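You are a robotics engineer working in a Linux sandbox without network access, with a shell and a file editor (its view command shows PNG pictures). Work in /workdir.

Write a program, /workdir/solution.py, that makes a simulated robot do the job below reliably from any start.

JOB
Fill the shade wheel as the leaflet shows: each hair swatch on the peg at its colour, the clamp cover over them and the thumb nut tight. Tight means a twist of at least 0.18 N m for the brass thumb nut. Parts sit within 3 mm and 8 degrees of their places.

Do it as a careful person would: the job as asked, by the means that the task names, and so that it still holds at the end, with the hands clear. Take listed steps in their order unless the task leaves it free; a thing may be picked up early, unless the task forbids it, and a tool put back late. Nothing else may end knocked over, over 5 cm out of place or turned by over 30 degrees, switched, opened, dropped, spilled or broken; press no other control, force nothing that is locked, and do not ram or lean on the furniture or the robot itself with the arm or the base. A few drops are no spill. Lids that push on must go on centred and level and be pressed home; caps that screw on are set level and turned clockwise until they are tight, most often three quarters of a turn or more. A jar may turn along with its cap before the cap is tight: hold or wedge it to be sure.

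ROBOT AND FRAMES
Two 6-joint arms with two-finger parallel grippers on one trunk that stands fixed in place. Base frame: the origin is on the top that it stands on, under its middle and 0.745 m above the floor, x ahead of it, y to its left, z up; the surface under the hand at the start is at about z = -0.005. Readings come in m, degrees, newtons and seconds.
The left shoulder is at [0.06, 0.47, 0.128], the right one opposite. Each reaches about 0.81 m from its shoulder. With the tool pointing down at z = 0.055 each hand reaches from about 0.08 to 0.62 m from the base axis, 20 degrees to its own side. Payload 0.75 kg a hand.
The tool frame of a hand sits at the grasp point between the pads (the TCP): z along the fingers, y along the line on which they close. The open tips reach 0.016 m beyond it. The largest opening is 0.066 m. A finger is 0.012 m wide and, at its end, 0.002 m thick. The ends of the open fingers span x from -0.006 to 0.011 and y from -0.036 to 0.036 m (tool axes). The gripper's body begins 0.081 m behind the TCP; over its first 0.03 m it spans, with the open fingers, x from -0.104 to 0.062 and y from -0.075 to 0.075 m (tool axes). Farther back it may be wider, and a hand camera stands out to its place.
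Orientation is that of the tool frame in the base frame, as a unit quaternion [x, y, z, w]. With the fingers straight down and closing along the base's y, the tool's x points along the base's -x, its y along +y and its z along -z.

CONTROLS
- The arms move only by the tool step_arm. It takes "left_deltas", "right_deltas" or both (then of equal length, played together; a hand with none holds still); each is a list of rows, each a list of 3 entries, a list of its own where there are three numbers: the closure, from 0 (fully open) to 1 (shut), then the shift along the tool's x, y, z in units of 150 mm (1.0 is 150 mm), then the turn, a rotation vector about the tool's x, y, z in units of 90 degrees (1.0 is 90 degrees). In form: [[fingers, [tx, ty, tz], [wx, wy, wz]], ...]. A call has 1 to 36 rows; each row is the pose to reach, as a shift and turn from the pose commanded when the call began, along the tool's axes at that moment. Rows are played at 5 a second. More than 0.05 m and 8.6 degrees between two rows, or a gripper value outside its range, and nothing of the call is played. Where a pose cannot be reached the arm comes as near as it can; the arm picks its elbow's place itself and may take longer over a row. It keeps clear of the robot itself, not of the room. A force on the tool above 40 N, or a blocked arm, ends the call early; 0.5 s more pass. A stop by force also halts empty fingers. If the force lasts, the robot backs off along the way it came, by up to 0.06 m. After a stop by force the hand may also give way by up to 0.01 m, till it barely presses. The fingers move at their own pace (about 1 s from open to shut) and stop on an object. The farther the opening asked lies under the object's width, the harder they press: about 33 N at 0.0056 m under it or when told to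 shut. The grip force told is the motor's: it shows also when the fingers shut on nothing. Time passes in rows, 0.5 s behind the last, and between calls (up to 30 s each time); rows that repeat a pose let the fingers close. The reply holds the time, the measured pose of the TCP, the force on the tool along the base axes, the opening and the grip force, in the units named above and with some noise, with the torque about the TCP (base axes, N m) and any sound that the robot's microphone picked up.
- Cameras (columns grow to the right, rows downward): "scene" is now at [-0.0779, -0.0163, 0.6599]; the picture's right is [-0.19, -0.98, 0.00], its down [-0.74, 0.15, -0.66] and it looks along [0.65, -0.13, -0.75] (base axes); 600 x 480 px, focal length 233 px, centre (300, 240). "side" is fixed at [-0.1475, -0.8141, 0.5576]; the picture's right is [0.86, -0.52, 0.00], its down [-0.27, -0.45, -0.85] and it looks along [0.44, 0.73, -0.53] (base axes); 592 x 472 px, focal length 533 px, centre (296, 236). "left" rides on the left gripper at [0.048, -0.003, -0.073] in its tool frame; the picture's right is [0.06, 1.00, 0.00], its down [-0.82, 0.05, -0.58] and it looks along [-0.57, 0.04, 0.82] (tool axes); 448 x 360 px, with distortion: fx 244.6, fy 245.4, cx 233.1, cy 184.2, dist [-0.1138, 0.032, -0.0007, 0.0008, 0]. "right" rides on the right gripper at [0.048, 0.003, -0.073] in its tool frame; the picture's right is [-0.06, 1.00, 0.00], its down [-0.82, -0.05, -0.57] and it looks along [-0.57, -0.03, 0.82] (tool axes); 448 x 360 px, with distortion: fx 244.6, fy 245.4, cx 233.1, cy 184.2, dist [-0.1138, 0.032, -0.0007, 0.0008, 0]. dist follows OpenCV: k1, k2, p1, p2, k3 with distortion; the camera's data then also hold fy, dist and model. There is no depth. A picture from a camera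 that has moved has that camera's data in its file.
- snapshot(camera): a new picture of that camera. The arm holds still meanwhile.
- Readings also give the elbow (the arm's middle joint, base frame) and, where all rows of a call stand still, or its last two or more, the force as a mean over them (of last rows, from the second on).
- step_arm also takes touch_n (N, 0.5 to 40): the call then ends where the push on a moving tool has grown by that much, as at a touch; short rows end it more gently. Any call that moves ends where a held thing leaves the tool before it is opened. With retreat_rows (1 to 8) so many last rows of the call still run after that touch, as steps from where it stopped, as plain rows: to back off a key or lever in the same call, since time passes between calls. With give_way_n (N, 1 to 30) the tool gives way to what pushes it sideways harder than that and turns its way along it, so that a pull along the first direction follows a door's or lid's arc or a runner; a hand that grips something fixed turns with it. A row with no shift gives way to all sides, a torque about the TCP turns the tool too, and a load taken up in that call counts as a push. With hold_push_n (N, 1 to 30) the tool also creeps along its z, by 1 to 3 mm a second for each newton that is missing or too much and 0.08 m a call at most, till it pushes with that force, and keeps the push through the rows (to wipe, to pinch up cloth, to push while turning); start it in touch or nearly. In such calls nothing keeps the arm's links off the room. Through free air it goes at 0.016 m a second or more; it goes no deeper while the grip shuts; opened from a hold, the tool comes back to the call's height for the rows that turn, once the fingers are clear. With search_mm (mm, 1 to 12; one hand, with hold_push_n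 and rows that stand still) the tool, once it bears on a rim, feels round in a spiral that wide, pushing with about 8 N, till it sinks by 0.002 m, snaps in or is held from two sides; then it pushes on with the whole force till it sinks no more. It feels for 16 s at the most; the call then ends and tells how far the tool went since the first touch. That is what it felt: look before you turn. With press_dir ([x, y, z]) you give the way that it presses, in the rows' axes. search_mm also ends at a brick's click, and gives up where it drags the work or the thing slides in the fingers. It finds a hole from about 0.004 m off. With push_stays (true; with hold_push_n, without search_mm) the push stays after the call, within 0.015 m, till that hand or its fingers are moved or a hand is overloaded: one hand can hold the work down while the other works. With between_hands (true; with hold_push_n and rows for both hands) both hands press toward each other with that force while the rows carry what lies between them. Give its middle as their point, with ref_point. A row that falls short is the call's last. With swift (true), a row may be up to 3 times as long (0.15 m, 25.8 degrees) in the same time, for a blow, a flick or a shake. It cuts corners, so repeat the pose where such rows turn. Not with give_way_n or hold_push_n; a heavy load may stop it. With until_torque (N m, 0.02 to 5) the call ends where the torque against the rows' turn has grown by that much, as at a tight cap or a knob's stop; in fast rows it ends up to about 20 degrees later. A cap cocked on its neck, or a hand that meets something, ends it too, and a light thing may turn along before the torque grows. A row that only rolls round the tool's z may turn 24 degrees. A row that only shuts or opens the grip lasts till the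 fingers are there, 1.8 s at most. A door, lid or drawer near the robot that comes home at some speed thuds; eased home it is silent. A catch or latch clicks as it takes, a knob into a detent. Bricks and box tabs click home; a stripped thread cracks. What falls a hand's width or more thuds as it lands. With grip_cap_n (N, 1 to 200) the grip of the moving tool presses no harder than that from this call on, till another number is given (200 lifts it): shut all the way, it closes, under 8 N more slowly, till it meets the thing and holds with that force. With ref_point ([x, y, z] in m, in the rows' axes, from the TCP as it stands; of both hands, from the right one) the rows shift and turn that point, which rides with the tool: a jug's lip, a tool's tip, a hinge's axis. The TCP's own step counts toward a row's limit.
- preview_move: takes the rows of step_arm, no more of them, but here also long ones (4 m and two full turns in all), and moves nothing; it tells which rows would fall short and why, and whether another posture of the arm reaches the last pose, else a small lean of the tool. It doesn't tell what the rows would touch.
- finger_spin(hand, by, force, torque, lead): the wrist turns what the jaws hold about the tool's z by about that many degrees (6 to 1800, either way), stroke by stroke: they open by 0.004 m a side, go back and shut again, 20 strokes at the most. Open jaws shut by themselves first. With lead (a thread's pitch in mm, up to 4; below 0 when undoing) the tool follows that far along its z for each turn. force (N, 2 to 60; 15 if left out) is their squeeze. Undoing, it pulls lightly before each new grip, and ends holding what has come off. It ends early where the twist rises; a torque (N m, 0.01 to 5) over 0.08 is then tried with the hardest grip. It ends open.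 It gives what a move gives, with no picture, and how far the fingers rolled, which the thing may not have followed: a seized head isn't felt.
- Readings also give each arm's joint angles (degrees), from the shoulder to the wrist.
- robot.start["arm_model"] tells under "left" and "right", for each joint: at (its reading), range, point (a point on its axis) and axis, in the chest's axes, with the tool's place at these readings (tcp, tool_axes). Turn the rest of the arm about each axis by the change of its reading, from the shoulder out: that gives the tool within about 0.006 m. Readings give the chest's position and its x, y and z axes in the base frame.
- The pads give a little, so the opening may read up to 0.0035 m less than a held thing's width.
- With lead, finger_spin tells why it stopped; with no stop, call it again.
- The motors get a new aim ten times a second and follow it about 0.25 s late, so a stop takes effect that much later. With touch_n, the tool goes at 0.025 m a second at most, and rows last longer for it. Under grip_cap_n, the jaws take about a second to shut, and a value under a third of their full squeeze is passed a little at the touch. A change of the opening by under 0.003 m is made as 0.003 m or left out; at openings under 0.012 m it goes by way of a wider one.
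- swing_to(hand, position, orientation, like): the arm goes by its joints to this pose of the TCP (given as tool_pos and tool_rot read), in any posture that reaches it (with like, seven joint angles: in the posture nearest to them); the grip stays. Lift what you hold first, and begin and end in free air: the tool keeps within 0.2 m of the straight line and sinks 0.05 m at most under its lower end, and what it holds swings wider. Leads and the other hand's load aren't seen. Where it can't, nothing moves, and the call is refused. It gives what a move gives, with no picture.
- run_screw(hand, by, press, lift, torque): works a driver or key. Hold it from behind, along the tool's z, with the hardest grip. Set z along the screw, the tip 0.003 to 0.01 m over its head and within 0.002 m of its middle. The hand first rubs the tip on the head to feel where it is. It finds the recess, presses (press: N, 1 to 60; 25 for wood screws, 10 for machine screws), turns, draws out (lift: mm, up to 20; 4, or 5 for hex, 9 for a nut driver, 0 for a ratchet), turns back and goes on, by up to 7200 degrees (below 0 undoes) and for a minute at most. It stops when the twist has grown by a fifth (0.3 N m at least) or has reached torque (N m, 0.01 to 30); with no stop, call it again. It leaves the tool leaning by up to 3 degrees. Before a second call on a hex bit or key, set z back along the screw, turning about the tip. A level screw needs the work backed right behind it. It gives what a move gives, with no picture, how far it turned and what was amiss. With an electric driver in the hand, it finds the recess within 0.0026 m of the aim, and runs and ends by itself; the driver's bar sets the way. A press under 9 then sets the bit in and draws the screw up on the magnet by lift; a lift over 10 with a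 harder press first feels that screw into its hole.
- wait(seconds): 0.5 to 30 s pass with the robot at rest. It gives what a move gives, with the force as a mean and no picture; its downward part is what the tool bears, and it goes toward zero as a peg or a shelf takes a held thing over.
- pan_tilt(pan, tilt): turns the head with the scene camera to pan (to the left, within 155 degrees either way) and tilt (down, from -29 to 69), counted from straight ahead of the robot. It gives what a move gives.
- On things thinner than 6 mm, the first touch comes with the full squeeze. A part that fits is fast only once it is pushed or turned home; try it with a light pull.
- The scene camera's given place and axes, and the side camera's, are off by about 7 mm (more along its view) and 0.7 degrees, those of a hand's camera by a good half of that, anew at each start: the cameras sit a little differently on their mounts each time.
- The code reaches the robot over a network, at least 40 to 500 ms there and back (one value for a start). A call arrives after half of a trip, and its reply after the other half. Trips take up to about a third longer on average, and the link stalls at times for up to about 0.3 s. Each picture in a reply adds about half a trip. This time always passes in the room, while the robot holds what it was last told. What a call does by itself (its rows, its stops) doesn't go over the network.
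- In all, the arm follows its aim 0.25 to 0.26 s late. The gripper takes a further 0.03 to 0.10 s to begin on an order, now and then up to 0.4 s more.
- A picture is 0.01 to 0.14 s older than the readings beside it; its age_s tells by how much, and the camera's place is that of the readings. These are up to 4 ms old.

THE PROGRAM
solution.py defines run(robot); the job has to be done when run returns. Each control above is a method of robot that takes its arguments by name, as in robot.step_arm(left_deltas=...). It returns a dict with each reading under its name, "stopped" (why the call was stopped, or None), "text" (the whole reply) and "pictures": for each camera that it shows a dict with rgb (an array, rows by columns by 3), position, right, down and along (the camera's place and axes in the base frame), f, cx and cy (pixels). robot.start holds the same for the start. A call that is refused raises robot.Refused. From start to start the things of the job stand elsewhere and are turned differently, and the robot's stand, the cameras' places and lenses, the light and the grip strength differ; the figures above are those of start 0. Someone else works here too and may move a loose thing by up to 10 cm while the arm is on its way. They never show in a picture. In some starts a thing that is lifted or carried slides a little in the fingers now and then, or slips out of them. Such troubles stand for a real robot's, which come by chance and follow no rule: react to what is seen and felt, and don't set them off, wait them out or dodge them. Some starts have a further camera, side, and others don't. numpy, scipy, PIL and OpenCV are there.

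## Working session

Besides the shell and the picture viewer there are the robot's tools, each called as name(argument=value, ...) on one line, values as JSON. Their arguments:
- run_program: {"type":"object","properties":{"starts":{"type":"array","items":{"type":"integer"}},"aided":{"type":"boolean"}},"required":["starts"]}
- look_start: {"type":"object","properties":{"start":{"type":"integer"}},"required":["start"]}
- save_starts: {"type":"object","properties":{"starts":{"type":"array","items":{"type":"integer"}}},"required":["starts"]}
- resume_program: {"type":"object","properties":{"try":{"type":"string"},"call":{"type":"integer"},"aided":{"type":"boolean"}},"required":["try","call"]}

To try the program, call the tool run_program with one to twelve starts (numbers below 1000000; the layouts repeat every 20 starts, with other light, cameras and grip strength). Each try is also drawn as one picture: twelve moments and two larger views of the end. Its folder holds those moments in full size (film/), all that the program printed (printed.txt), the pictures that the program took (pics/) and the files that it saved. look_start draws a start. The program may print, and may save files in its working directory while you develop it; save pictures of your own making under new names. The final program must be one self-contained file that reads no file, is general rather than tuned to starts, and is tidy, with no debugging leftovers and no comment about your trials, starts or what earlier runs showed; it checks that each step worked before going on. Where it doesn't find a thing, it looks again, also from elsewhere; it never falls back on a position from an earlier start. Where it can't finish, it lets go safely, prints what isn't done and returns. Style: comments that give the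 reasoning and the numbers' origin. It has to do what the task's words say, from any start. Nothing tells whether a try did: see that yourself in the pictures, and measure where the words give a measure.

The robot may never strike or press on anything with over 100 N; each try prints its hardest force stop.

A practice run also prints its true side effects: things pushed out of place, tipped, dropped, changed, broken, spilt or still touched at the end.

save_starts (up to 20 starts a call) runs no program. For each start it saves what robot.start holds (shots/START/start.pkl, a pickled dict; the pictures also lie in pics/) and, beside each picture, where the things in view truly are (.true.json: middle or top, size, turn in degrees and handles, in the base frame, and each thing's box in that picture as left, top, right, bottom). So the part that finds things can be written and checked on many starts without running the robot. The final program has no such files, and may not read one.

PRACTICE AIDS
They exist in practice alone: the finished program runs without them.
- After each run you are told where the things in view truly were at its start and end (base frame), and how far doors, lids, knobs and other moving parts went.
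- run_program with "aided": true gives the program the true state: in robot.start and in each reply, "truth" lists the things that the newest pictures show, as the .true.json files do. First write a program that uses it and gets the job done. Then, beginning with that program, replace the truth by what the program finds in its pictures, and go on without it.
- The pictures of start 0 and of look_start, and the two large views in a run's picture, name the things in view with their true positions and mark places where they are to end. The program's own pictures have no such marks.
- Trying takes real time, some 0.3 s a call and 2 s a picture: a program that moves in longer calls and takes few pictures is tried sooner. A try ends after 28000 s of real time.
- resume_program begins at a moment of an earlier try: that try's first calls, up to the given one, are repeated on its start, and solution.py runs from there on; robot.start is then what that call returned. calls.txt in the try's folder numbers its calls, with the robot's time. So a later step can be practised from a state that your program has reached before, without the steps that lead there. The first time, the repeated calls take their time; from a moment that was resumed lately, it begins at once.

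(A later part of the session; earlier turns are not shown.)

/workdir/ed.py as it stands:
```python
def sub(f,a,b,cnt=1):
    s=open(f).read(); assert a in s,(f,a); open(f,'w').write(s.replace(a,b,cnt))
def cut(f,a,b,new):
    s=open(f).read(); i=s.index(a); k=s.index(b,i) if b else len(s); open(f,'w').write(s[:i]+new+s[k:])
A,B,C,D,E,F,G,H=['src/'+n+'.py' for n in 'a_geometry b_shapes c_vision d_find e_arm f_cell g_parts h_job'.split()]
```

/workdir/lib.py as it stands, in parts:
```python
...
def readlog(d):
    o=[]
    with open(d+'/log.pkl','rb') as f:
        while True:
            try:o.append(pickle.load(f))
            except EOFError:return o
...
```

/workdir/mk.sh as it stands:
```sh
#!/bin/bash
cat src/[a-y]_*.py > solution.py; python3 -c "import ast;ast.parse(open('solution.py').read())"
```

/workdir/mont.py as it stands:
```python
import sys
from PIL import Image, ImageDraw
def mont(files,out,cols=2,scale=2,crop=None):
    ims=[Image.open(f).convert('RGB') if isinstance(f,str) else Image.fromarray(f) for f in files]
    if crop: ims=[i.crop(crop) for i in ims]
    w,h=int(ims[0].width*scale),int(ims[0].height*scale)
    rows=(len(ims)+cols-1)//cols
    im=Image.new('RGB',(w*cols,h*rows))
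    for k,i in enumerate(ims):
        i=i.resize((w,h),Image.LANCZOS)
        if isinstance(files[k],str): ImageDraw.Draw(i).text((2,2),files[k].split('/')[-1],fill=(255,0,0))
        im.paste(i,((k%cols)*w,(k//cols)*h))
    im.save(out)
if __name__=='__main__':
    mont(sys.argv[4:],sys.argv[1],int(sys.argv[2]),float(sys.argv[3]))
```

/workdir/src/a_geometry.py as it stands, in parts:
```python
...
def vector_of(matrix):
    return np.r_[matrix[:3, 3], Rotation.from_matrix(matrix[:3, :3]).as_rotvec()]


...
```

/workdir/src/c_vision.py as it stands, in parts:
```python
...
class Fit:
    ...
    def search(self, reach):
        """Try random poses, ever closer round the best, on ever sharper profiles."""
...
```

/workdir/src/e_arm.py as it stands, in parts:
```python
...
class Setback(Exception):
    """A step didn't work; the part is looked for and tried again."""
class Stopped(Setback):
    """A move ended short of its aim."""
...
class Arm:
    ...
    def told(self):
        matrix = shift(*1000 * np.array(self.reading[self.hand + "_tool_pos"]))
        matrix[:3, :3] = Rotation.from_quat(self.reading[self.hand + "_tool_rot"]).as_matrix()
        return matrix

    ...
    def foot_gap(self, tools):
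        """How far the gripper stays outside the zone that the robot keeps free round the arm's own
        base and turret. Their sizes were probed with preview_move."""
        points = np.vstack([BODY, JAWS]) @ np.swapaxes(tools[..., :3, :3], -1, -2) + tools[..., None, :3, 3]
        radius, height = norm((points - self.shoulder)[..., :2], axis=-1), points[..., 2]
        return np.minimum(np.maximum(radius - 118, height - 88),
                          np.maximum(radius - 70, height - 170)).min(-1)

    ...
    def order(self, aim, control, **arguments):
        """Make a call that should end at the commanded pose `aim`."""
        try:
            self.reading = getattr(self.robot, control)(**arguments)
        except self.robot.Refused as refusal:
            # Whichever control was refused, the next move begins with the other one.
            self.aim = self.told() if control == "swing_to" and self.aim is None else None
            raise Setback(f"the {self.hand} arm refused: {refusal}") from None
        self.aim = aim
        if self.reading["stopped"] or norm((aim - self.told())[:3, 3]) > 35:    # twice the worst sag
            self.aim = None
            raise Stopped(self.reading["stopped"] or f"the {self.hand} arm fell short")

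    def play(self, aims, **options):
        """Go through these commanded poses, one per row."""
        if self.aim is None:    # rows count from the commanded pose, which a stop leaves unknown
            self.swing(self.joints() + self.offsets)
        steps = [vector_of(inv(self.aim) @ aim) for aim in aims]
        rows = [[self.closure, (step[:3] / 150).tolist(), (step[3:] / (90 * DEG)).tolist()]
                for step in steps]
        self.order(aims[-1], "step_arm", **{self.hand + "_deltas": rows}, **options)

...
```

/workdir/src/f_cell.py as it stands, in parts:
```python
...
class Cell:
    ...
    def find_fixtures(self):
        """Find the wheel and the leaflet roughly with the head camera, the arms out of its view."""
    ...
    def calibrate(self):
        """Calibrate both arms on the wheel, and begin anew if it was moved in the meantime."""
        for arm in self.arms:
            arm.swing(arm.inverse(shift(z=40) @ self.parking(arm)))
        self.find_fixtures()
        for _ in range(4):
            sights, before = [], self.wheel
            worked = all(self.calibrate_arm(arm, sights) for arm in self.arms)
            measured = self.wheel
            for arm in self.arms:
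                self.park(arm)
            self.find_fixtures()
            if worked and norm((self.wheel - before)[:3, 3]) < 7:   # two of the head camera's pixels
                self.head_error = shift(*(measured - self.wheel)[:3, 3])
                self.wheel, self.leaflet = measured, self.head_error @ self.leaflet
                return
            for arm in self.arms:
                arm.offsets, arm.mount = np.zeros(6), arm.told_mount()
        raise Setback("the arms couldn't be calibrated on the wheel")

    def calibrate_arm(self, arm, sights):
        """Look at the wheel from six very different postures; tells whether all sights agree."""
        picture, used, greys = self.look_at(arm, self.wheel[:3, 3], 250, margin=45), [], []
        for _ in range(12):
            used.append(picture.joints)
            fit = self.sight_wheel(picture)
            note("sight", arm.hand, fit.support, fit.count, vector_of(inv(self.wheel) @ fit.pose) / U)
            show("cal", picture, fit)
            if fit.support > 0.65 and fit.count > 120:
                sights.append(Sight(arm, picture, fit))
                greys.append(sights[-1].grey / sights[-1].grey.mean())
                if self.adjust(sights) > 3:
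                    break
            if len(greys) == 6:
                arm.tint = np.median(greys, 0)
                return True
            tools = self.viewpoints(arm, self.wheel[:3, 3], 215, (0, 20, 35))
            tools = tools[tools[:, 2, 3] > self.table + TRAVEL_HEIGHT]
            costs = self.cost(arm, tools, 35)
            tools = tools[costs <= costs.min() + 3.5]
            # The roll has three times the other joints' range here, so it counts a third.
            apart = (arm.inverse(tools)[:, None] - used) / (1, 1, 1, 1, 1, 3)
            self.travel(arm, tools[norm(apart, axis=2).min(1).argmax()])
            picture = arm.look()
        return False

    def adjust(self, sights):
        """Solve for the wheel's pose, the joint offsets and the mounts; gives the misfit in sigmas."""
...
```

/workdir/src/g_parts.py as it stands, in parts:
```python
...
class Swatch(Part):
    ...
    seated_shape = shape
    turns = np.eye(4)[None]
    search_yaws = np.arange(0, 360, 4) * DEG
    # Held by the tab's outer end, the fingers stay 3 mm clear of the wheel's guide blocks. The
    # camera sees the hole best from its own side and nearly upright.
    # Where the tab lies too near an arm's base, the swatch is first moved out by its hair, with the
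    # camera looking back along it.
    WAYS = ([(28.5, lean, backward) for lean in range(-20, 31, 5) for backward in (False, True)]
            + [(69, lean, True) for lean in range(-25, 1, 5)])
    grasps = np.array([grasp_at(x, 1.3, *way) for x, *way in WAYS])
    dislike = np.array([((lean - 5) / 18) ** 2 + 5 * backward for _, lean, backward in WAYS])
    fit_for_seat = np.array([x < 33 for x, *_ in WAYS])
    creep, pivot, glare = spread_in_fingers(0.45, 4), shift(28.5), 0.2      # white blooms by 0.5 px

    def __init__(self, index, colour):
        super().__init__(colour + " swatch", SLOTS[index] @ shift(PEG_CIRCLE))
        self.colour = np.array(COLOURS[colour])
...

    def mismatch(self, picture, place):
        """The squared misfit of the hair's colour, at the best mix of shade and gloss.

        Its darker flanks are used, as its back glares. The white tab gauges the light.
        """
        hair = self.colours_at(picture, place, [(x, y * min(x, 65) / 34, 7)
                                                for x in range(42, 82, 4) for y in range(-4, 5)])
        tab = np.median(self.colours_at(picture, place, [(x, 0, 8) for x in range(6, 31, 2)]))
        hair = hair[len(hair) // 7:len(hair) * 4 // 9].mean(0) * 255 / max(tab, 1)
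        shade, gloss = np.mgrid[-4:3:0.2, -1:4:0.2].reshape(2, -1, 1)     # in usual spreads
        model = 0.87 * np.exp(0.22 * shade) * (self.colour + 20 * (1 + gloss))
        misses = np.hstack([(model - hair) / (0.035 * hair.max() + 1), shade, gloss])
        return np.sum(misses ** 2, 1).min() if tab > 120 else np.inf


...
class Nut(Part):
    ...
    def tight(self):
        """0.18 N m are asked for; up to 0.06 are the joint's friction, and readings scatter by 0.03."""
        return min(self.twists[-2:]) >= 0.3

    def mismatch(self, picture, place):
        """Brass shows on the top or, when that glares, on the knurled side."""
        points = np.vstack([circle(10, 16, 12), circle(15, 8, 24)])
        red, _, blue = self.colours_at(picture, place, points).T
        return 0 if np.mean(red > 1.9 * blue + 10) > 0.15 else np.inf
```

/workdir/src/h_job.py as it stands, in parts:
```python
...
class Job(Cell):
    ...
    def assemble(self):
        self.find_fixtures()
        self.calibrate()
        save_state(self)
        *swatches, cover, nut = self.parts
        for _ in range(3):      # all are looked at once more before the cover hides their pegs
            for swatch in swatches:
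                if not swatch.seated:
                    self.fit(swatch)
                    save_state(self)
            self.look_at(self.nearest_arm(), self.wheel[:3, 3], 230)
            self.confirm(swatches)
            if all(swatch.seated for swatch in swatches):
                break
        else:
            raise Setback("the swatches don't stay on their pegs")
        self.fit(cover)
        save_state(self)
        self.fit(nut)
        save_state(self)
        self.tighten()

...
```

```bash
cd /workdir && python3 - <<'E'
from ed import *
sub(G,"range(-25, 1, 5)","range(-35, 1, 5)")
sub(E,"radius - 70, height - 170","radius - 55, height - 170")
sub(H,"        self.find_fixtures()\n        self.calibrate()","        self.calibrate()")
E
./mk.sh; python3 -c "import solution"
```

```text
(no output)
```

run_program(starts=[32,26,28,34])

```text
start 32: the program ran to its end; ended at 880 s after 584 calls; force stops 0; side effects: none; picture: runs/024_start32/film.png
truly, at the start (base frame, m): shade wheel stand middle [0.323, 0.03, 0.032], turned -105.0 degrees; red hair swatch middle [0.21, -0.171, 0.01], turned -12.0 degrees; orange hair swatch middle [0.179, -0.318, 0.01], turned -12.0 degrees; yellow hair swatch middle [0.285, 0.355, 0.01], turned -12.0 degrees; green hair swatch middle [0.168, -0.367, 0.01], turned -12.0 degrees; teal hair swatch middle [0.316, 0.502, 0.01], turned -12.0 degrees; blue hair swatch middle [0.264, 0.257, 0.01], turned -12.0 degrees; purple hair swatch middle [0.199, -0.22, 0.01], turned -12.0 degrees; pink hair swatch middle [0.295, 0.404, 0.01], turned -12.0 degrees; white hair swatch middle [0.22, -0.122, 0.01], turned -12.0 degrees; grey hair swatch middle [0.189, -0.269, 0.01], turned -12.0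 degrees; brown hair swatch middle [0.305, 0.453, 0.01], turned -12.0 degrees; black hair swatch middle [0.274, 0.306, 0.01], turned -12.0 degrees; clamp cover middle [0.383, 0.278, 0.007], turned -24.0 degrees; brass thumb nut middle [0.309, -0.171, 0.007], turned -126.0 degrees; green parts board middle [0.246, -0.256, 0.0], turned -102.0 degrees
truly, at the end (base frame, m): shade wheel stand middle [0.322, 0.032, 0.032], turned -110.0 degrees; red hair swatch middle [0.394, 0.006, 0.041], turned -20.0 degrees; orange hair swatch middle [0.372, -0.026, 0.041], turned -49.0 degrees; yellow hair swatch middle [0.335, -0.044, 0.041], turned -80.0 degrees; green hair swatch middle [0.296, -0.041, 0.041], turned -110.0 degrees; teal hair swatch middle [0.263, -0.017, 0.041], turned -140.0 degrees; blue hair swatch middle [0.246, 0.018, 0.041], turned -169.0 degrees; purple hair swatch middle [0.249, 0.058, 0.041], turned 160.0 degrees; pink hair swatch middle [0.271, 0.091, 0.041], turned 130.0 degrees; white hair swatch middle [0.308, 0.108, 0.041], turned 101.0 degrees; grey hair swatch middle [0.347, 0.105, 0.041], turned 71.0 degrees; brown hair swatch middle [0.38, 0.082, 0.041], turned 40.0 degrees; black hair swatch middle [0.398, 0.046, 0.041], turned 10.0 degrees; clamp cover middle [0.321, 0.032, 0.053], turned -59.0 degrees; brass thumb nut middle [0.322, 0.032, 0.069], turned -5.0 degrees; cream parts board middle [0.342, 0.368, 0.0], turned -102.0 degrees
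white swatch: it isn't where it was
Done: the wheel is filled and clamped tight.

start 26: the program ran to its end; ended at 661 s after 491 calls; force stops 0; side effects: none; picture: runs/024_start26/film.png
truly, at the start (base frame, m): shade wheel stand middle [0.26, 0.042, 0.034], turned -82.0 degrees; red hair swatch middle [0.21, -0.175, 0.012], turned -6.0 degrees; orange hair swatch middle [0.196, -0.324, 0.012], turned -6.0 degrees; yellow hair swatch middle [0.276, 0.339, 0.012], turned -13.0 degrees; green hair swatch middle [0.191, -0.374, 0.012], turned -6.0 degrees; teal hair swatch middle [0.309, 0.485, 0.012], turned -13.0 degrees; blue hair swatch middle [0.254, 0.242, 0.012], turned -13.0 degrees; purple hair swatch middle [0.205, -0.224, 0.012], turned -6.0 degrees; pink hair swatch middle [0.287, 0.388, 0.012], turned -13.0 degrees; white hair swatch middle [0.215, -0.125, 0.012], turned -6.0 degrees; grey hair swatch middle [0.201, -0.274, 0.012], turned -6.0 degrees; brown hair swatch middle [0.298, 0.437, 0.012], turned -13.0 degrees; black hair swatch middle [0.265, 0.29, 0.012], turned -13.0 degrees; clamp cover middle [0.384, 0.261, 0.009], turned 13.0 degrees; brass thumb nut middle [0.332, -0.232, 0.009], turned 75.0 degrees; cream parts board middle [0.334, 0.352, 0.001], turned -103.0 degrees
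truly, at the end (base frame, m): shade wheel stand middle [0.257, 0.045, 0.034], turned -89.0 degrees; red hair swatch middle [0.334, 0.046, 0.043], turned 1.0 degrees; orange hair swatch middle [0.325, 0.008, 0.043], turned -28.0 degrees; yellow hair swatch middle [0.297, -0.021, 0.043], turned -58.0 degrees; green hair swatch middle [0.259, -0.032, 0.043], turned -88.0 degrees; teal hair swatch middle [0.22, -0.023, 0.043], turned -118.0 degrees; blue hair swatch middle [0.191, 0.005, 0.043], turned -149.0 degrees; purple hair swatch middle [0.18, 0.043, 0.043], turned -179.0 degrees; pink hair swatch middle [0.189, 0.082, 0.043], turned 151.0 degrees; white hair swatch middle [0.217, 0.111, 0.043], turned 121.0 degrees; grey hair swatch middle [0.256, 0.122, 0.043], turned 91.0 degrees; brown hair swatch middle [0.294, 0.112, 0.043], turned 61.0 degrees; black hair swatch middle [0.323, 0.085, 0.043], turned 31.0 degrees; clamp cover middle [0.257, 0.045, 0.055], turned -17.0 degrees; brass thumb nut middle [0.257, 0.045, 0.071], turned -129.0 degrees; cream parts board middle [0.334, 0.352, 0.001], turned -103.0 degrees
Done: the wheel is filled and clamped tight.

start 28: the program ran to its end; ended at 608 s after 579 calls; force stops 0; side effects: none; picture: runs/024_start28/film.png
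truly, at the start (base frame, m): shade wheel stand middle [0.317, -0.013, 0.03], turned -176.0 degrees; red hair swatch middle [0.283, -0.243, 0.008], turned 10.0 degrees; orange hair swatch middle [0.308, -0.391, 0.008], turned 10.0 degrees; yellow hair swatch middle [0.243, 0.284, 0.008], turned 2.0 degrees; green hair swatch middle [0.316, -0.441, 0.008], turned 10.0 degrees; teal hair swatch middle [0.239, 0.434, 0.008], turned 2.0 degrees; blue hair swatch middle [0.246, 0.184, 0.008], turned 2.0 degrees; purple hair swatch middle [0.291, -0.293, 0.008], turned 10.0 degrees; pink hair swatch middle [0.242, 0.334, 0.008], turned 2.0 degrees; white hair swatch middle [0.275, -0.194, 0.008], turned 10.0 degrees; grey hair swatch middle [0.3, -0.342, 0.008], turned 10.0 degrees; brown hair swatch middle [0.241, 0.384, 0.008], turned 2.0 degrees; black hair swatch middle [0.245, 0.234, 0.008], turned 2.0 degrees; clamp cover middle [0.363, 0.252, 0.005], turned -88.0 degrees; brass thumb nut middle [0.387, -0.223, 0.005], turned 40.0 degrees; cream parts board middle [0.296, 0.31, -0.003], turned -88.0 degrees
truly, at the end (base frame, m): shade wheel stand middle [0.25, -0.035, 0.03], turned 179.0 degrees; red hair swatch middle [0.249, -0.111, 0.039], turned -91.0 degrees; orange hair swatch middle [0.21, -0.101, 0.039], turned -121.0 degrees; yellow hair swatch middle [0.183, -0.072, 0.039], turned -151.0 degrees; green hair swatch middle [0.173, -0.033, 0.039], turned 179.0 degrees; teal hair swatch middle [0.185, 0.005, 0.039], turned 149.0 degrees; blue hair swatch middle [0.213, 0.032, 0.039], turned 119.0 degrees; purple hair swatch middle [0.251, 0.042, 0.039], turned 89.0 degrees; pink hair swatch middle [0.289, 0.031, 0.039], turned 59.0 degrees; white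 hair swatch middle [0.317, 0.002, 0.039], turned 29.0 degrees; grey hair swatch middle [0.327, -0.036, 0.039], turned -1.0 degrees; brown hair swatch middle [0.316, -0.074, 0.039], turned -30.0 degrees; black hair swatch middle [0.288, -0.102, 0.039], turned -60.0 degrees; clamp cover middle [0.25, -0.035, 0.051], turned 124.0 degrees; brass thumb nut middle [0.25, -0.035, 0.067], turned 47.0 degrees; cream parts board middle [0.296, 0.31, -0.003], turned -88.0 degrees
black swatch: the left arm fell short
Done: the wheel is filled and clamped tight.

start 34: the program ran to its end; ended at 764 s after 609 calls; force stops 0; side effects: none; picture: runs/024_start34/film.png
truly, at the start (base frame, m): shade wheel stand middle [0.265, -0.026, 0.038], turned -79.0 degrees; red hair swatch middle [0.288, -0.251, 0.016], turned 2.0 degrees; orange hair swatch middle [0.294, -0.401, 0.016], turned 2.0 degrees; yellow hair swatch middle [0.269, 0.237, 0.016], turned 7.0 degrees; green hair swatch middle [0.296, -0.451, 0.016], turned 2.0 degrees; teal hair swatch middle [0.252, 0.386, 0.016], turned 7.0 degrees; blue hair swatch middle [0.28, 0.137, 0.016], turned 7.0 degrees; purple hair swatch middle [0.29, -0.301, 0.016], turned 2.0 degrees; pink hair swatch middle [0.263, 0.286, 0.016], turned 7.0 degrees; white hair swatch middle [0.286, -0.201, 0.016], turned 2.0 degrees; grey hair swatch middle [0.292, -0.351, 0.016], turned 2.0 degrees; brown hair swatch middle [0.258, 0.336, 0.016], turned 7.0 degrees; black hair swatch middle [0.275, 0.187, 0.016], turned 7.0 degrees; clamp cover middle [0.391, 0.215, 0.013], turned -83.0 degrees; brass thumb nut middle [0.382, -0.242, 0.013], turned 79.0 degrees; shade wheel leaflet middle [0.592, 0.06, 0.132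], turned -93.0 degrees
truly, at the end (base frame, m): shade wheel stand middle [0.268, -0.029, 0.038], turned -85.0 degrees; red hair swatch middle [0.345, -0.022, 0.047], turned 5.0 degrees; orange hair swatch middle [0.338, -0.061, 0.047], turned -24.0 degrees; yellow hair swatch middle [0.312, -0.093, 0.047], turned -55.0 degrees; green hair swatch middle [0.275, -0.106, 0.047], turned -85.0 degrees; teal hair swatch middle [0.235, -0.099, 0.047], turned -115.0 degrees; blue hair swatch middle [0.205, -0.074, 0.047], turned -145.0 degrees; purple hair swatch middle [0.192, -0.035, 0.047], turned -175.0 degrees; pink hair swatch middle [0.198, 0.003, 0.047], turned 155.0 degrees; white hair swatch middle [0.224, 0.034, 0.047], turned 124.0 degrees; grey hair swatch middle [0.261, 0.048, 0.047], turned 95.0 degrees; brown hair swatch middle [0.3, 0.041, 0.047], turned 65.0 degrees; black hair swatch middle [0.331, 0.015, 0.047], turned 35.0 degrees; clamp cover middle [0.268, -0.03, 0.059], turned -63.0 degrees; brass thumb nut middle [0.268, -0.029, 0.075], turned 55.0 degrees; green parts board middle [0.344, -0.324, 0.006], turned -88.0 degrees
yellow swatch: the left arm fell short
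teal swatch: the left arm fell short
blue swatch: the left arm fell short
Done: the wheel is filled and clamped tight.
```

```bash
cd /workdir && cat > fs.py <<'E'
from lib import *
import re,sys
for run in sys.argv[1:]:
    L=[l for l in readlog(run) if not isinstance(l[2],str)]
    for n in re.findall(r'\[(\d+) \d+s\] STOP.*fell',open(run+'/notes.txt').read()):
        n=int(n)
        for i in(n-1,n):
            nm,k,r=L[i];h=k.get('hand') or [x for x in k if 'deltas' in x][0][:-7]
            print(run[-2:],i,nm,np.array(k.get('position',0))*1000,np.array(k.get('like',0)),'->',np.array(r[h+'_tool_pos'])*1000,r[h+'_joint angles'],r[h+'_contact_force'],[l[:200] for l in r['text'].split('\n') if not l.startswith(('left_','right_','chest','head','time'))])
E
python3 fs.py runs/024_start28 runs/024_start34; grep -h misfit runs/024*/notes.txt | awk '{printf "%s ",$4}'; echo; grep -v misfit runs/024_start28/notes.txt | head -8; grep -A14 "plan green" runs/024_start32/notes.txt | head -18| cut -c1-150
```

```text
28 401 step_arm 0 0 -> [278.60 -95.40  54.80] [70.7, 40.8, 0.0, 64.1, -7.0, 53.2, 14.4] [-2.5, 5.2, -3.6] ["left joints allow a turn about the tool's z of: [190.0, -160.0]"]
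28 402 step_arm 0 0 -> [277.90 -95.50  99.80] [70.8, 38.6, 0.0, 59.3, -6.5, 60.1, 13.5] [-1.8, 1.7, -9.4] ["left joints allow a turn about the tool's z of: [180.0, -160.0]"]
28 403 swing_to [278.76 -97.57 119.85] [70.77 38.59  0.00 59.35 -6.51 60.10 13.62] -> [277.90 -95.10  99.90] [70.7, 38.6, 0.0, 59.3, -6.4, 60.3, 13.5] [-1.7, 5.2, -3.8] []
28 404 step_arm 0 0 -> [278.10 -95.60 138.80] [70.8, 37.8, 0.0, 53.3, -6.1, 66.9, 12.8] [-1.7, 4.1, -10.0] ["left joints allow a turn about the tool's z of: [180.0, -160.0]"]
34 109 step_arm 0 0 -> [305.70 -76.50  66.30] [67.6, 39.3, 0.0, 64.3, -6.7, 55.6, 21.0] [-3.4, 7.9, -1.6] ["left joints allow a turn about the tool's z of: [190.0, -150.0]"]
34 110 step_arm 0 0 -> [304.80 -75.90 110.80] [67.6, 37.1, 0.0, 59.6, -6.0, 62.3, 19.8] [-2.0, 1.0, -9.5] ["left joints allow a turn about the tool's z of: [190.0, -150.0]"]
34 212 step_arm 0 0 -> [245.40 -87.30  66.20] [66.8, 40.2, 0.0, 62.7, 16.2, 62.0, -48.2] [2.1, -5.0, -1.1] ["left joints allow a turn about the tool's z of: [120.0, -220.0]"]
34 213 step_arm 0 0 -> [245.00 -87.70 110.40] [66.8, 38.4, 0.0, 57.4, 15.5, 68.8, -46.4] [-0.9, 1.9, -9.8] ["left joints allow a turn about the tool's z of: [120.0, -220.0]"]
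34 265 step_arm 0 0 -> [214.40 -73.10  73.50] [70.2, 42.9, 0.0, 54.5, 11.4, 77.6, -72.3] [11.1, -31.0, 1.1] ["left joints allow a turn about the tool's z of: [100.0, -240.0]"]
34 266 step_arm 0 0 -> [213.80 -73.20  82.30] [70.2, 42.6, 0.0, 53.5, 11.5, 78.9, -72.3] [-1.0, 2.5, -8.8] ["left joints allow a turn about the tool's z of: [100.0, -240.0]"]
1.07 0.69 0.70 0.73 0.74 0.72 1.34 0.92 0.81 0.85 0.84 0.88 0.61 12.46 1.08 0.41 0.67 0.80 1.05 1.15 2.56 1.11 1.17 1.20 1.22 1.21 0.82 0.32 0.46 0.49 0.49 0.50 0.51 0.54 0.54 0.55 0.61 0.65 0.42 0.44 0.47 0.51 0.59 0.60 0.58 0.70 0.70 0.79 0.82 0.86 
[3 4s] fixtures [323.00 -28.00  38.00   0.00   0.00  -1.54] 0.63 [465.00 120.00  -5.00] 1.00
[5 9s] sight left 0.89 291 [-3.95  0.13 -5.46  3.62 -0.66  0.19]
[7 14s] sight left 0.91 252 [ 15.06 -73.20   4.48  -0.46  -1.64  -1.76]
[9 17s] fixtures [254.00 -46.00  38.00   0.00   0.00  -1.54] 0.69 [465.00 120.00  -5.00] 1.00
[11 22s] sight left 0.91 286 [-3.28  1.38 -8.41  3.81 -0.73  0.43]
[13 27s] sight left 0.93 273 [  4.44 -10.26   6.44   0.55  -2.34  -2.22]
[15 29s] sight left 0.91 261 [-0.17 -0.22 -1.52  0.41  0.11 -0.12]
[17 33s] sight left 0.88 244 [-1.55 -0.72 -1.94 -0.01  0.22 -0.08]
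[143 224s] plan green swatch inf 3.46 0.00
[143 224s]   grasp right (69, -20, True)
[143 224s]   grasp right (69, -20, True)
[143 224s]   grasp right (28.5, 5, False)
[146 228s] meeting [ 127.36  -91.49   -5.86   -0.00   -0.00 -144.00] 0.58 324
[149 234s] relocate [ 2.43  0.62  2.79  0.02 -0.01 -0.36] 1.00 61 61 2.14 8.78
[151 236s] relocate [-0.87 -0.25 -0.92  0.01  0.15  0.05] 0.91 111 112 5.62 7.86
[152 238s]    at 10.74 [-0.14 -0.15  0.08] [2.40 1.20 7.40] 238.72
[155 241s] held [ 0.08  0.15 -0.13  0.03  0.05 -0.10] 0.98 51 50 18.20
[159 251s] held [ 0.09 -0.05 -0.31 -0.00 -0.12  0.08] 0.96 50 51 18.20
[160 253s]    at -0.36 [ 0.58 -0.87  0.18] [-2.40  3.00  8.30] 305.98
[163 257s] plan green swatch 0.00 0.00 0.00
[163 257s]   grasp right (28.5, 5, False)
[167 265s] relocate [-2.11 -1.39 -0.95 -0.02  0.07  0.45] 0.87 53 54 0.81 -6.81
[169 267s] relocate [-0.02 -0.01  0.10 -0.00  0.10 -0.10] 0.89 108 108 1.49 -6.71
[170 269s]    at -5.06 [ 0.82 -0.02  0.43] [0.40 3.50 6.80] 358.62
[173 272s] held [-0.10  0.15  0.18 -0.10  0.78  0.13] 0.79 30 31 10.80
[177 282s] held [-0.84  0.07  0.59  0.04  2.75 -0.23] 0.92 30 34 10.80
```

```bash
cd /workdir && python3 - <<'E'
from ed import *
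cut(E,"            # Whichever control","    def play(",'''            self.aim = self.told() if self.aim is None else self.aim
            raise Setback(f"the {self.hand} arm refused: {refusal}") from None
        self.aim = aim
        if self.reading["stopped"]:
            self.aim = None
            raise Stopped(self.reading["stopped"])

''')
sub(E,'''        steps = [vector_of(inv(self.aim) @ aim) for aim in aims]
''','''        steps = [vector_of(inv(self.aim) @ aim) for aim in aims]
        steps[:1] = np.linspace(0, steps[0], int(norm(steps[0][:3]) / 48) + 2)[1:]    # 50 mm a row at most
''')
sub(F,'''                if self.adjust(sights) > 3:
''','''                if self.adjust(sights) > (3 if len(greys) == 6 else 6):     # it settles as sights are added
''')
import glob,re
for f in sorted(glob.glob('runs/02*/notes.txt')):
    m=re.search(r'twists (\S+) \[([^\]]*)',open(f).read())
    if m: print(f[5:16],m[1],' '.join(x[-2:] for x in m[2].split()[-22:]))
E
cat wm.py; python3 wm.py runs/024_start26 runs/021_start30 runs/024_start34
```

```text
020_start24 -88.80 00 11 08 07 11 10 11 00 04 01 03 13 03 07 10 05 02 12 23 21 33 36
020_start27 -368.17 04 11 03 05 04 07 11 04 06 05 04 01 03 06 05 05 09 06 07 14 31 31
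020_start31 -6.78 00 00 00 00 05 04 03 05 10 02 05 09 10 11 17 17 27 27 35 37
020_start36 -54.56 02 01 05 04 05 04 06 08 03 09 03 05 19 22 23 28 26 15 06 28 36 36
021_start30 -74.84 00 06 04 02 01 06 01 03 03 09 07 05 06 05 05 09 08 24 27 24 34 32
021_start33 -40.58 01 00 03 04 00 08 01 07 03 06 06 07 21 20 04 18 18 26 27 25 32 35
024_start26 -34.83 00 00 02 07 02 01 07 01 11 07 08 09 05 08 10 11 24 24 32 31
024_start28 -24.65 00 00 01 05 13 07 06 07 05 06 05 07 12 09 08 24 23 28 28 32 32
024_start32 -92.55 05 01 05 01 03 11 04 08 04 04 05 07 06 10 09 05 12 21 29 27 31 33
024_start34 -66.25 03 01 06 06 07 08 05 06 08 07 18 27 24 25 27 27 37 27 12 23 33 36
import sys,re
for run in sys.argv[1:]:
  last=''
  for l in open(run+'/notes.txt'):
    if '] plan' in l: last=l.split()[3]
    if '] wheel' in l:
        v=[float(x) for x in re.findall(r'-?\d+\.\d+',l)]
        if abs(v[5])>.8 or max(abs(v[0]),abs(v[1]))>2.5: print(run[9:],last,l.strip())
start26 thumb [462 618s] wheel [-0.52  0.52 -0.23 -0.01  0.01 -3.13] [0.89] 339
start26 thumb [471 633s] wheel [-0.53  0.63 -0.04  0.09 -0.07 -1.06] [0.91] 339
start30 thumb [454 526s] wheel [ 0.25  0.07 -0.49  0.06 -0.07 -0.87] [0.93] 342
start30 thumb [461 538s] wheel [ 0.32  1.01 -0.43  0.07 -0.07 -0.92] [0.94] 353
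start30 thumb [468 550s] wheel [ 0.30 -0.41 -0.59  0.02 -0.11 -2.00] [0.92] 344
start30 thumb [475 562s] wheel [ 0.26  0.48 -0.40  0.03 -0.09 -1.53] [0.94] 354
start30 thumb [489 582s] wheel [ 0.72  4.40 -0.77  0.03 -0.16 -4.98] [0.58, 0.9, 0.27] 367
start34 thumb [534 652s] wheel [ 0.36 -2.00  0.04 -0.08  0.14 -2.92] [0.86] 311
start34 thumb [550 680s] wheel [ 0.22  0.01  0.02 -0.04  0.19 -1.04] [0.87] 316
start34 thumb [566 709s] wheel [ 0.72 -1.73  0.00 -0.06  0.15 -2.01] [0.9] 324
```

```bash
cd /workdir && grep twists runs/024_start26/notes.txt | cut -c1-30; tail -14 runs/024_start26/calls.txt | cut -c1-150; cat > x_probe.py <<'E'

def run(robot):
    r = robot.start
    hand = "left" if r["left_opening"] < 0.04 else "right"
    out = []
    for i in range(20):
        r = robot.step_arm(**{hand + "_deltas": [[1.0, [0, 0, 0], [0, 0, 5 / 90]]]})
        out.append((round(r[hand + "_joint angles"][6]), r[hand + "_ft_torque"][2]))
        extra = [l for l in r["text"].split("\n") if not l.startswith(('left','right','chest','head','time'))]
        if extra: print(i, extra)
    print(out)
E
cp x_probe.py solution.py
```

```text
[488 656s] twists -34.83 [ 0.0
478 645.0 s step_arm
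479 646.0 s step_arm
480 647.1 s step_arm
481 648.0 s step_arm
482 649.0 s step_arm
483 650.0 s step_arm
484 651.0 s step_arm
485 652.0 s step_arm
486 653.0 s step_arm
487 654.0 s step_arm
488 656.2 s step_arm
489 657.8 s step_arm
490 658.1 s snapshot
491 660.6 s swing_to
```

resume_program(try="024_start26", call=486)

```text
start 26: the program ran to its end; ended at 674 s after 20 calls; force stops 0; side effects: sw nut is still touched; picture: runs/025_start26/film.png
truly, at the start (base frame, m): shade wheel stand middle [0.26, 0.042, 0.034], turned -82.0 degrees; red hair swatch middle [0.21, -0.175, 0.012], turned -6.0 degrees; orange hair swatch middle [0.196, -0.324, 0.012], turned -6.0 degrees; yellow hair swatch middle [0.276, 0.339, 0.012], turned -13.0 degrees; green hair swatch middle [0.191, -0.374, 0.012], turned -6.0 degrees; teal hair swatch middle [0.309, 0.485, 0.012], turned -13.0 degrees; blue hair swatch middle [0.254, 0.242, 0.012], turned -13.0 degrees; purple hair swatch middle [0.205, -0.224, 0.012], turned -6.0 degrees; pink hair swatch middle [0.287, 0.388, 0.012], turned -13.0 degrees; white hair swatch middle [0.215, -0.125, 0.012], turned -6.0 degrees; grey hair swatch middle [0.201, -0.274, 0.012], turned -6.0 degrees; brown hair swatch middle [0.298, 0.437, 0.012], turned -13.0 degrees; black hair swatch middle [0.265, 0.29, 0.012], turned -13.0 degrees; clamp cover middle [0.384, 0.261, 0.009], turned 13.0 degrees; brass thumb nut middle [0.332, -0.232, 0.009], turned 75.0 degrees; cream parts board middle [0.334, 0.352, 0.001], turned -103.0 degrees
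truly, at the end (base frame, m): shade wheel stand middle [0.254, 0.049, 0.034], turned -108.0 degrees; red hair swatch middle [0.327, 0.025, 0.043], turned -18.0 degrees; orange hair swatch middle [0.305, -0.008, 0.043], turned -47.0 degrees; yellow hair swatch middle [0.27, -0.026, 0.043], turned -78.0 degrees; green hair swatch middle [0.23, -0.024, 0.043], turned -107.0 degrees; teal hair swatch middle [0.196, -0.002, 0.043], turned -138.0 degrees; blue hair swatch middle [0.179, 0.034, 0.043], turned -168.0 degrees; purple hair swatch middle [0.181, 0.074, 0.043], turned 162.0 degrees; pink hair swatch middle [0.203, 0.107, 0.043], turned 132.0 degrees; white hair swatch middle [0.238, 0.125, 0.043], turned 102.0 degrees; grey hair swatch middle [0.278, 0.123, 0.043], turned 72.0 degrees; brown hair swatch middle [0.311, 0.1, 0.043], turned 42.0 degrees; black hair swatch middle [0.329, 0.065, 0.043], turned 12.0 degrees; clamp cover middle [0.254, 0.049, 0.055], turned -38.0 degrees; brass thumb nut middle [0.254, 0.049, 0.071], turned 163.0 degrees; shade wheel leaflet middle [0.56, -0.002, 0.127], turned -104.0 degrees
[(-88, 0.31), (-93, 0.38), (-98, 0.4), (-103, 0.4), (-108, 0.38), (-112, 0.47), (-117, 0.44), (-122, 0.51), (-127, 0.54), (-132, 0.5), (-137, 0.49), (-142, 0.43), (-147, 0.48), (-153, 0.37), (-159, 0.16), (-163, 0.22), (-168, 0.38), (-173, 0.41), (-174, 0.44), (-174, 0.31)]
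```

```bash
cd /workdir && ./mk.sh; python3 -c "import solution"
```

```text
(no output)
```

```bash
cd /workdir && python3 - <<'E'
from ed import *
cut(G,'        """0.18 N m are asked for','    def mismatch','''        """0.18 N m are asked for; up to 0.06 are the joint's friction, and readings scatter by 0.03.

        The stand begins to turn along at about 0.4. Should it do so sooner, a long mean decides.
        """
        return min(self.twists[-2:]) >= 0.3 or sum(self.twists[-12:]) / 12 >= 0.27

''')
E
./mk.sh; python3 -c "import solution"
```

```text
(no output)
```

run_program(starts=[35,37,38,39,40,48])

```text
start 35: the program ran to its end; ended at 662 s after 551 calls; force stops 0; side effects: none; picture: runs/026_start35/film.png
truly, at the start (base frame, m): shade wheel stand middle [0.279, -0.04, 0.03], turned 26.0 degrees; red hair swatch middle [0.298, -0.273, 0.008], turned 5.0 degrees; orange hair swatch middle [0.311, -0.423, 0.008], turned 5.0 degrees; yellow hair swatch middle [0.236, 0.25, 0.008], turned -1.0 degrees; green hair swatch middle [0.316, -0.473, 0.008], turned 5.0 degrees; teal hair swatch middle [0.238, 0.4, 0.008], turned -1.0 degrees; blue hair swatch middle [0.234, 0.15, 0.008], turned -1.0 degrees; purple hair swatch middle [0.302, -0.323, 0.008], turned 5.0 degrees; pink hair swatch middle [0.236, 0.3, 0.008], turned -1.0 degrees; white hair swatch middle [0.294, -0.224, 0.008], turned 5.0 degrees; grey hair swatch middle [0.307, -0.373, 0.008], turned 5.0 degrees; brown hair swatch middle [0.237, 0.35, 0.008], turned -1.0 degrees; black hair swatch middle [0.235, 0.2, 0.008], turned -1.0 degrees; clamp cover middle [0.354, 0.213, 0.005], turned -91.0 degrees; brass thumb nut middle [0.428, -0.248,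 0.005], turned 8.0 degrees; cream parts board middle [0.289, 0.274, -0.002], turned -91.0 degrees
truly, at the end (base frame, m): shade wheel stand middle [0.276, -0.041, 0.03], turned 16.0 degrees; red hair swatch middle [0.254, 0.033, 0.039], turned 106.0 degrees; orange hair swatch middle [0.295, 0.034, 0.039], turned 76.0 degrees; yellow hair swatch middle [0.329, 0.015, 0.039], turned 46.0 degrees; green hair swatch middle [0.35, -0.021, 0.039], turned 16.0 degrees; teal hair swatch middle [0.351, -0.06, 0.039], turned -14.0 degrees; blue hair swatch middle [0.331, -0.095, 0.039], turned -44.0 degrees; purple hair swatch middle [0.297, -0.115, 0.039], turned -74.0 degrees; pink hair swatch middle [0.257, -0.116, 0.039], turned -104.0 degrees; white hair swatch middle [0.223, -0.097, 0.039], turned -133.0 degrees; grey hair swatch middle [0.202, -0.062, 0.039], turned -164.0 degrees; brown hair swatch middle [0.201, -0.023, 0.039], turned 167.0 degrees; black hair swatch middle [0.22, 0.013, 0.039], turned 136.0 degrees; clamp cover middle [0.276, -0.042, 0.051], turned -157.0 degrees; brass thumb nut middle [0.276, -0.041, 0.067], turned 8.0 degrees; green parts board middle [0.357, -0.344, -0.002], turned -85.0 degrees
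Done: the wheel is filled and clamped tight.

start 37: the program ran to its end; ended at 616 s after 484 calls; force stops 0; side effects: none; picture: runs/026_start37/film.png
truly, at the start (base frame, m): shade wheel stand middle [0.305, 0.016, 0.038], turned -88.0 degrees; red hair swatch middle [0.279, -0.187, 0.016], turned 1.0 degrees; orange hair swatch middle [0.282, -0.337, 0.016], turned 1.0 degrees; yellow hair swatch middle [0.255, 0.337, 0.016], turned -1.0 degrees; green hair swatch middle [0.284, -0.387, 0.016], turned 1.0 degrees; teal hair swatch middle [0.258, 0.487, 0.016], turned -1.0 degrees; blue hair swatch middle [0.253, 0.237, 0.016], turned -1.0 degrees; purple hair swatch middle [0.28, -0.237, 0.016], turned 1.0 degrees; pink hair swatch middle [0.256, 0.387, 0.016], turned -1.0 degrees; white hair swatch middle [0.277, -0.137, 0.016], turned 1.0 degrees; grey hair swatch middle [0.281, -0.287, 0.016], turned 1.0 degrees; brown hair swatch middle [0.257, 0.437, 0.016], turned -1.0 degrees; black hair swatch middle [0.254, 0.287, 0.016], turned -1.0 degrees; clamp cover middle [0.387, 0.284, 0.013], turned 75.0 degrees; brass thumb nut middle [0.408, -0.157, 0.013], turned 12.0 degrees; green parts board middle [0.333, -0.26, 0.006], turned -89.0 degrees
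truly, at the end (base frame, m): shade wheel stand middle [0.302, 0.019, 0.038], turned -96.0 degrees; red hair swatch middle [0.379, 0.011, 0.047], turned -6.0 degrees; orange hair swatch middle [0.364, -0.026, 0.047], turned -35.0 degrees; yellow hair swatch middle [0.334, -0.052, 0.047], turned -65.0 degrees; green hair swatch middle [0.295, -0.058, 0.047], turned -96.0 degrees; teal hair swatch middle [0.257, -0.044, 0.047], turned -125.0 degrees; blue hair swatch middle [0.231, -0.013, 0.047], turned -155.0 degrees; purple hair swatch middle [0.225, 0.026, 0.047], turned 175.0 degrees; pink hair swatch middle [0.239, 0.064, 0.047], turned 144.0 degrees; white hair swatch middle [0.271, 0.089, 0.047], turned 113.0 degrees; grey hair swatch middle [0.309, 0.096, 0.047], turned 85.0 degrees; brown hair swatch middle [0.346, 0.081, 0.047], turned 55.0 degrees; black hair swatch middle [0.372, 0.051, 0.047], turned 25.0 degrees; clamp cover middle [0.302, 0.018, 0.059], turned 42.0 degrees; brass thumb nut middle [0.302, 0.019, 0.075], turned -113.0 degrees; cream parts board middle [0.308, 0.361, 0.006], turned -91.0 degrees
Done: the wheel is filled and clamped tight.

start 38: the program ran to its end; ended at 667 s after 550 calls; force stops 0; side effects: none; picture: runs/026_start38/film.png
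truly, at the start (base frame, m): shade wheel stand middle [0.272, -0.044, 0.031], turned 178.0 degrees; red hair swatch middle [0.291, -0.269, 0.009], turned 2.0 degrees; orange hair swatch middle [0.296, -0.419, 0.009], turned 2.0 degrees; yellow hair swatch middle [0.272, 0.219, 0.009], turned 7.0 degrees; green hair swatch middle [0.298, -0.469, 0.009], turned 2.0 degrees; teal hair swatch middle [0.255, 0.368, 0.009], turned 7.0 degrees; blue hair swatch middle [0.284, 0.12, 0.009], turned 7.0 degrees; purple hair swatch middle [0.292, -0.319, 0.009], turned 2.0 degrees; pink hair swatch middle [0.267, 0.269, 0.009], turned 7.0 degrees; white hair swatch middle [0.289, -0.219, 0.009], turned 2.0 degrees; grey hair swatch middle [0.294, -0.369, 0.009], turned 2.0 degrees; brown hair swatch middle [0.261, 0.319, 0.009], turned 7.0 degrees; black hair swatch middle [0.278, 0.17, 0.009], turned 7.0 degrees; clamp cover middle [0.395, 0.199, 0.006], turned -83.0 degrees; brass thumb nut middle [0.4, -0.246, 0.006], turned -65.0 degrees; cream parts board middle [0.322, 0.25, -0.001], turned -83.0 degrees
truly, at the end (base frame, m): shade wheel stand middle [0.272, -0.044, 0.031], turned 178.0 degrees; red hair swatch middle [0.269, -0.121, 0.04], turned -92.0 degrees; orange hair swatch middle [0.231, -0.109, 0.04], turned -122.0 degrees; yellow hair swatch middle [0.204, -0.08, 0.04], turned -152.0 degrees; green hair swatch middle [0.196, -0.042, 0.04], turned 178.0 degrees; teal hair swatch middle [0.207, -0.003, 0.04], turned 147.0 degrees; blue hair swatch middle [0.237, 0.024, 0.04], turned 118.0 degrees; purple hair swatch middle [0.276, 0.033, 0.04], turned 87.0 degrees; pink hair swatch middle [0.313, 0.021, 0.04], turned 58.0 degrees; white hair swatch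 middle [0.34, -0.008, 0.04], turned 28.0 degrees; grey hair swatch middle [0.349, -0.048, 0.04], turned -2.0 degrees; brown hair swatch middle [0.337, -0.085, 0.04], turned -33.0 degrees; black hair swatch middle [0.308, -0.112, 0.04], turned -62.0 degrees; clamp cover middle [0.272, -0.044, 0.052], turned -26.0 degrees; brass thumb nut middle [0.272, -0.044, 0.068], turned -60.0 degrees; green parts board middle [0.346, -0.342, -0.001], turned -88.0 degrees
Done: the wheel is filled and clamped tight.

start 39: the program ran to its end; ended at 789 s after 593 calls; force stops 0; side effects: none; picture: runs/026_start39/film.png
truly, at the start (base frame, m): shade wheel stand middle [0.34, -0.025, 0.037], turned -14.0 degrees; red hair swatch middle [0.281, -0.253, 0.015], turned -7.0 degrees; orange hair swatch middle [0.264, -0.402, 0.015], turned -7.0 degrees; yellow hair swatch middle [0.292, 0.24, 0.015], turned -2.0 degrees; green hair swatch middle [0.258, -0.452, 0.015], turned -7.0 degrees; teal hair swatch middle [0.298, 0.39, 0.015], turned -2.0 degrees; blue hair swatch middle [0.289, 0.14, 0.015], turned -2.0 degrees; purple hair swatch middle [0.276, -0.303, 0.015], turned -7.0 degrees; pink hair swatch middle [0.294, 0.29, 0.015], turned -2.0 degrees; white hair swatch middle [0.287, -0.203, 0.015], turned -7.0 degrees; grey hair swatch middle [0.27, -0.352, 0.015], turned -7.0 degrees; brown hair swatch middle [0.296, 0.34, 0.015], turned -2.0 degrees; black hair swatch middle [0.29, 0.19, 0.015], turned -2.0 degrees; clamp cover middle [0.41, 0.2, 0.012], turned -92.0 degrees; brass thumb nut middle [0.399, -0.239, 0.012], turned 88.0 degrees; cream parts board middle [0.346, 0.263, 0.005], turned -92.0 degrees
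truly, at the end (base frame, m): shade wheel stand middle [0.342, -0.028, 0.037], turned -17.0 degrees; red hair swatch middle [0.365, 0.046, 0.046], turned 73.0 degrees; orange hair swatch middle [0.398, 0.026, 0.046], turned 44.0 degrees; yellow hair swatch middle [0.417, -0.011, 0.046], turned 13.0 degrees; green hair swatch middle [0.415, -0.05, 0.046], turned -17.0 degrees; teal hair swatch middle [0.394, -0.084, 0.046], turned -47.0 degrees; blue hair swatch middle [0.359, -0.103, 0.046], turned -77.0 degrees; purple hair swatch middle [0.319, -0.101, 0.046], turned -107.0 degrees; pink hair swatch middle [0.285, -0.08, 0.046], turned -137.0 degrees; white hair swatch middle [0.266, -0.045, 0.046], turned -167.0 degrees; grey hair swatch middle [0.268, -0.006, 0.046], turned 163.0 degrees; brown hair swatch middle [0.289, 0.029, 0.046], turned 133.0 degrees; black hair swatch middle [0.325, 0.048, 0.046], turned 103.0 degrees; clamp cover middle [0.342, -0.027, 0.058], turned -11.0 degrees; brass thumb nut middle [0.342, -0.028, 0.074], turned -91.0 degrees; green parts board middle [0.325, -0.334, 0.005], turned -97.0 degrees
yellow swatch: it isn't where it was
clamp cover: stopped in row 7 (left hand): the held thing left the tool; the commanded pose is now the measured one
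Done: the wheel is filled and clamped tight.

start 40: the program ran to its end; ended at 611 s after 568 calls; force stops 0; side effects: none; picture: runs/026_start40/film.png
truly, at the start (base frame, m): shade wheel stand middle [0.273, -0.068, 0.036], turned 86.0 degrees; red hair swatch middle [0.265, -0.307, 0.014], turned -7.0 degrees; orange hair swatch middle [0.247, -0.456, 0.014], turned -7.0 degrees; yellow hair swatch middle [0.29, 0.218, 0.014], turned -4.0 degrees; green hair swatch middle [0.242, -0.506, 0.014], turned -7.0 degrees; teal hair swatch middle [0.3, 0.368, 0.014], turned -4.0 degrees; blue hair swatch middle [0.284, 0.119, 0.014], turned -4.0 degrees; purple hair swatch middle [0.259, -0.357, 0.014], turned -7.0 degrees; pink hair swatch middle [0.293, 0.268, 0.014], turned -4.0 degrees; white hair swatch middle [0.27, -0.258, 0.014], turned -7.0 degrees; grey hair swatch middle [0.253, -0.407, 0.014], turned -7.0 degrees; brown hair swatch middle [0.296, 0.318, 0.014], turned -4.0 degrees; black hair swatch middle [0.287, 0.168, 0.014], turned -4.0 degrees; clamp cover middle [0.407, 0.176, 0.011], turned -94.0 degrees; brass thumb nut middle [0.381, -0.336, 0.011], turned -97.0 degrees; cream parts board middle [0.345, 0.24, 0.003], turned -94.0 degrees
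truly, at the end (base frame, m): shade wheel stand middle [0.273, -0.069, 0.036], turned 85.0 degrees; red hair swatch middle [0.196, -0.062, 0.045], turned 175.0 degrees; orange hair swatch middle [0.21, -0.024, 0.045], turned 145.0 degrees; yellow hair swatch middle [0.241, 0.001, 0.045], turned 115.0 degrees; green hair swatch middle [0.28, 0.007, 0.045], turned 85.0 degrees; teal hair swatch middle [0.317, -0.005, 0.045], turned 55.0 degrees; blue hair swatch middle [0.343, -0.037, 0.045], turned 23.0 degrees; purple hair swatch middle [0.349, -0.076, 0.045], turned -5.0 degrees; pink hair swatch middle [0.336, -0.113, 0.045], turned -35.0 degrees; white hair swatch middle [0.305, -0.139, 0.045], turned -65.0 degrees; grey hair swatch middle [0.265, -0.146, 0.045], turned -95.0 degrees; brown hair swatch middle [0.228, -0.131, 0.045], turned -125.0 degrees; black hair swatch middle [0.203, -0.101, 0.045], turned -155.0 degrees; clamp cover middle [0.273, -0.068, 0.057], turned -13.0 degrees; brass thumb nut middle [0.273, -0.069, 0.073], turned -83.0 degrees; green parts board middle [0.309, -0.388, 0.003], turned -97.0 degrees
Done: the wheel is filled and clamped tight.

start 48: the program ran to its end; ended at 632 s after 492 calls; force stops 0; side effects: none; picture: runs/026_start48/film.png
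truly, at the start (base frame, m): shade wheel stand middle [0.317, -0.013, 0.034], turned -176.0 degrees; red hair swatch middle [0.283, -0.243, 0.012], turned 10.0 degrees; orange hair swatch middle [0.308, -0.391, 0.012], turned 10.0 degrees; yellow hair swatch middle [0.243, 0.284, 0.012], turned 2.0 degrees; green hair swatch middle [0.316, -0.441, 0.012], turned 10.0 degrees; teal hair swatch middle [0.239, 0.434, 0.012], turned 2.0 degrees; blue hair swatch middle [0.246, 0.184, 0.012], turned 2.0 degrees; purple hair swatch middle [0.291, -0.293, 0.012], turned 10.0 degrees; pink hair swatch middle [0.242, 0.334, 0.012], turned 2.0 degrees; white hair swatch middle [0.275, -0.194, 0.012], turned 10.0 degrees; grey hair swatch middle [0.3, -0.342, 0.012], turned 10.0 degrees; brown hair swatch middle [0.241, 0.384, 0.012], turned 2.0 degrees; black hair swatch middle [0.245, 0.234, 0.012], turned 2.0 degrees; clamp cover middle [0.363, 0.252, 0.009], turned -88.0 degrees; brass thumb nut middle [0.387, -0.223, 0.009], turned 40.0 degrees; cream parts board middle [0.296, 0.31, 0.001], turned -88.0 degrees
truly, at the end (base frame, m): shade wheel stand middle [0.318, -0.018, 0.034], turned 176.0 degrees; red hair swatch middle [0.313, -0.095, 0.043], turned -94.0 degrees; orange hair swatch middle [0.276, -0.082, 0.043], turned -124.0 degrees; yellow hair swatch middle [0.249, -0.052, 0.043], turned -154.0 degrees; green hair swatch middle [0.241, -0.013, 0.043], turned 176.0 degrees; teal hair swatch middle [0.255, 0.025, 0.043], turned 146.0 degrees; blue hair swatch middle [0.285, 0.051, 0.043], turned 116.0 degrees; purple hair swatch middle [0.324, 0.058, 0.043], turned 86.0 degrees; pink hair swatch middle [0.362, 0.046, 0.043], turned 56.0 degrees; white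 hair swatch middle [0.388, 0.015, 0.043], turned 26.0 degrees; grey hair swatch middle [0.395, -0.024, 0.043], turned -4.0 degrees; brown hair swatch middle [0.382, -0.061, 0.043], turned -34.0 degrees; black hair swatch middle [0.352, -0.087, 0.043], turned -64.0 degrees; clamp cover middle [0.319, -0.019, 0.054], turned -63.0 degrees; brass thumb nut middle [0.318, -0.018, 0.07], turned -81.0 degrees; cream parts board middle [0.296, 0.31, 0.001], turned -88.0 degrees
Done: the wheel is filled and clamped tight.
```

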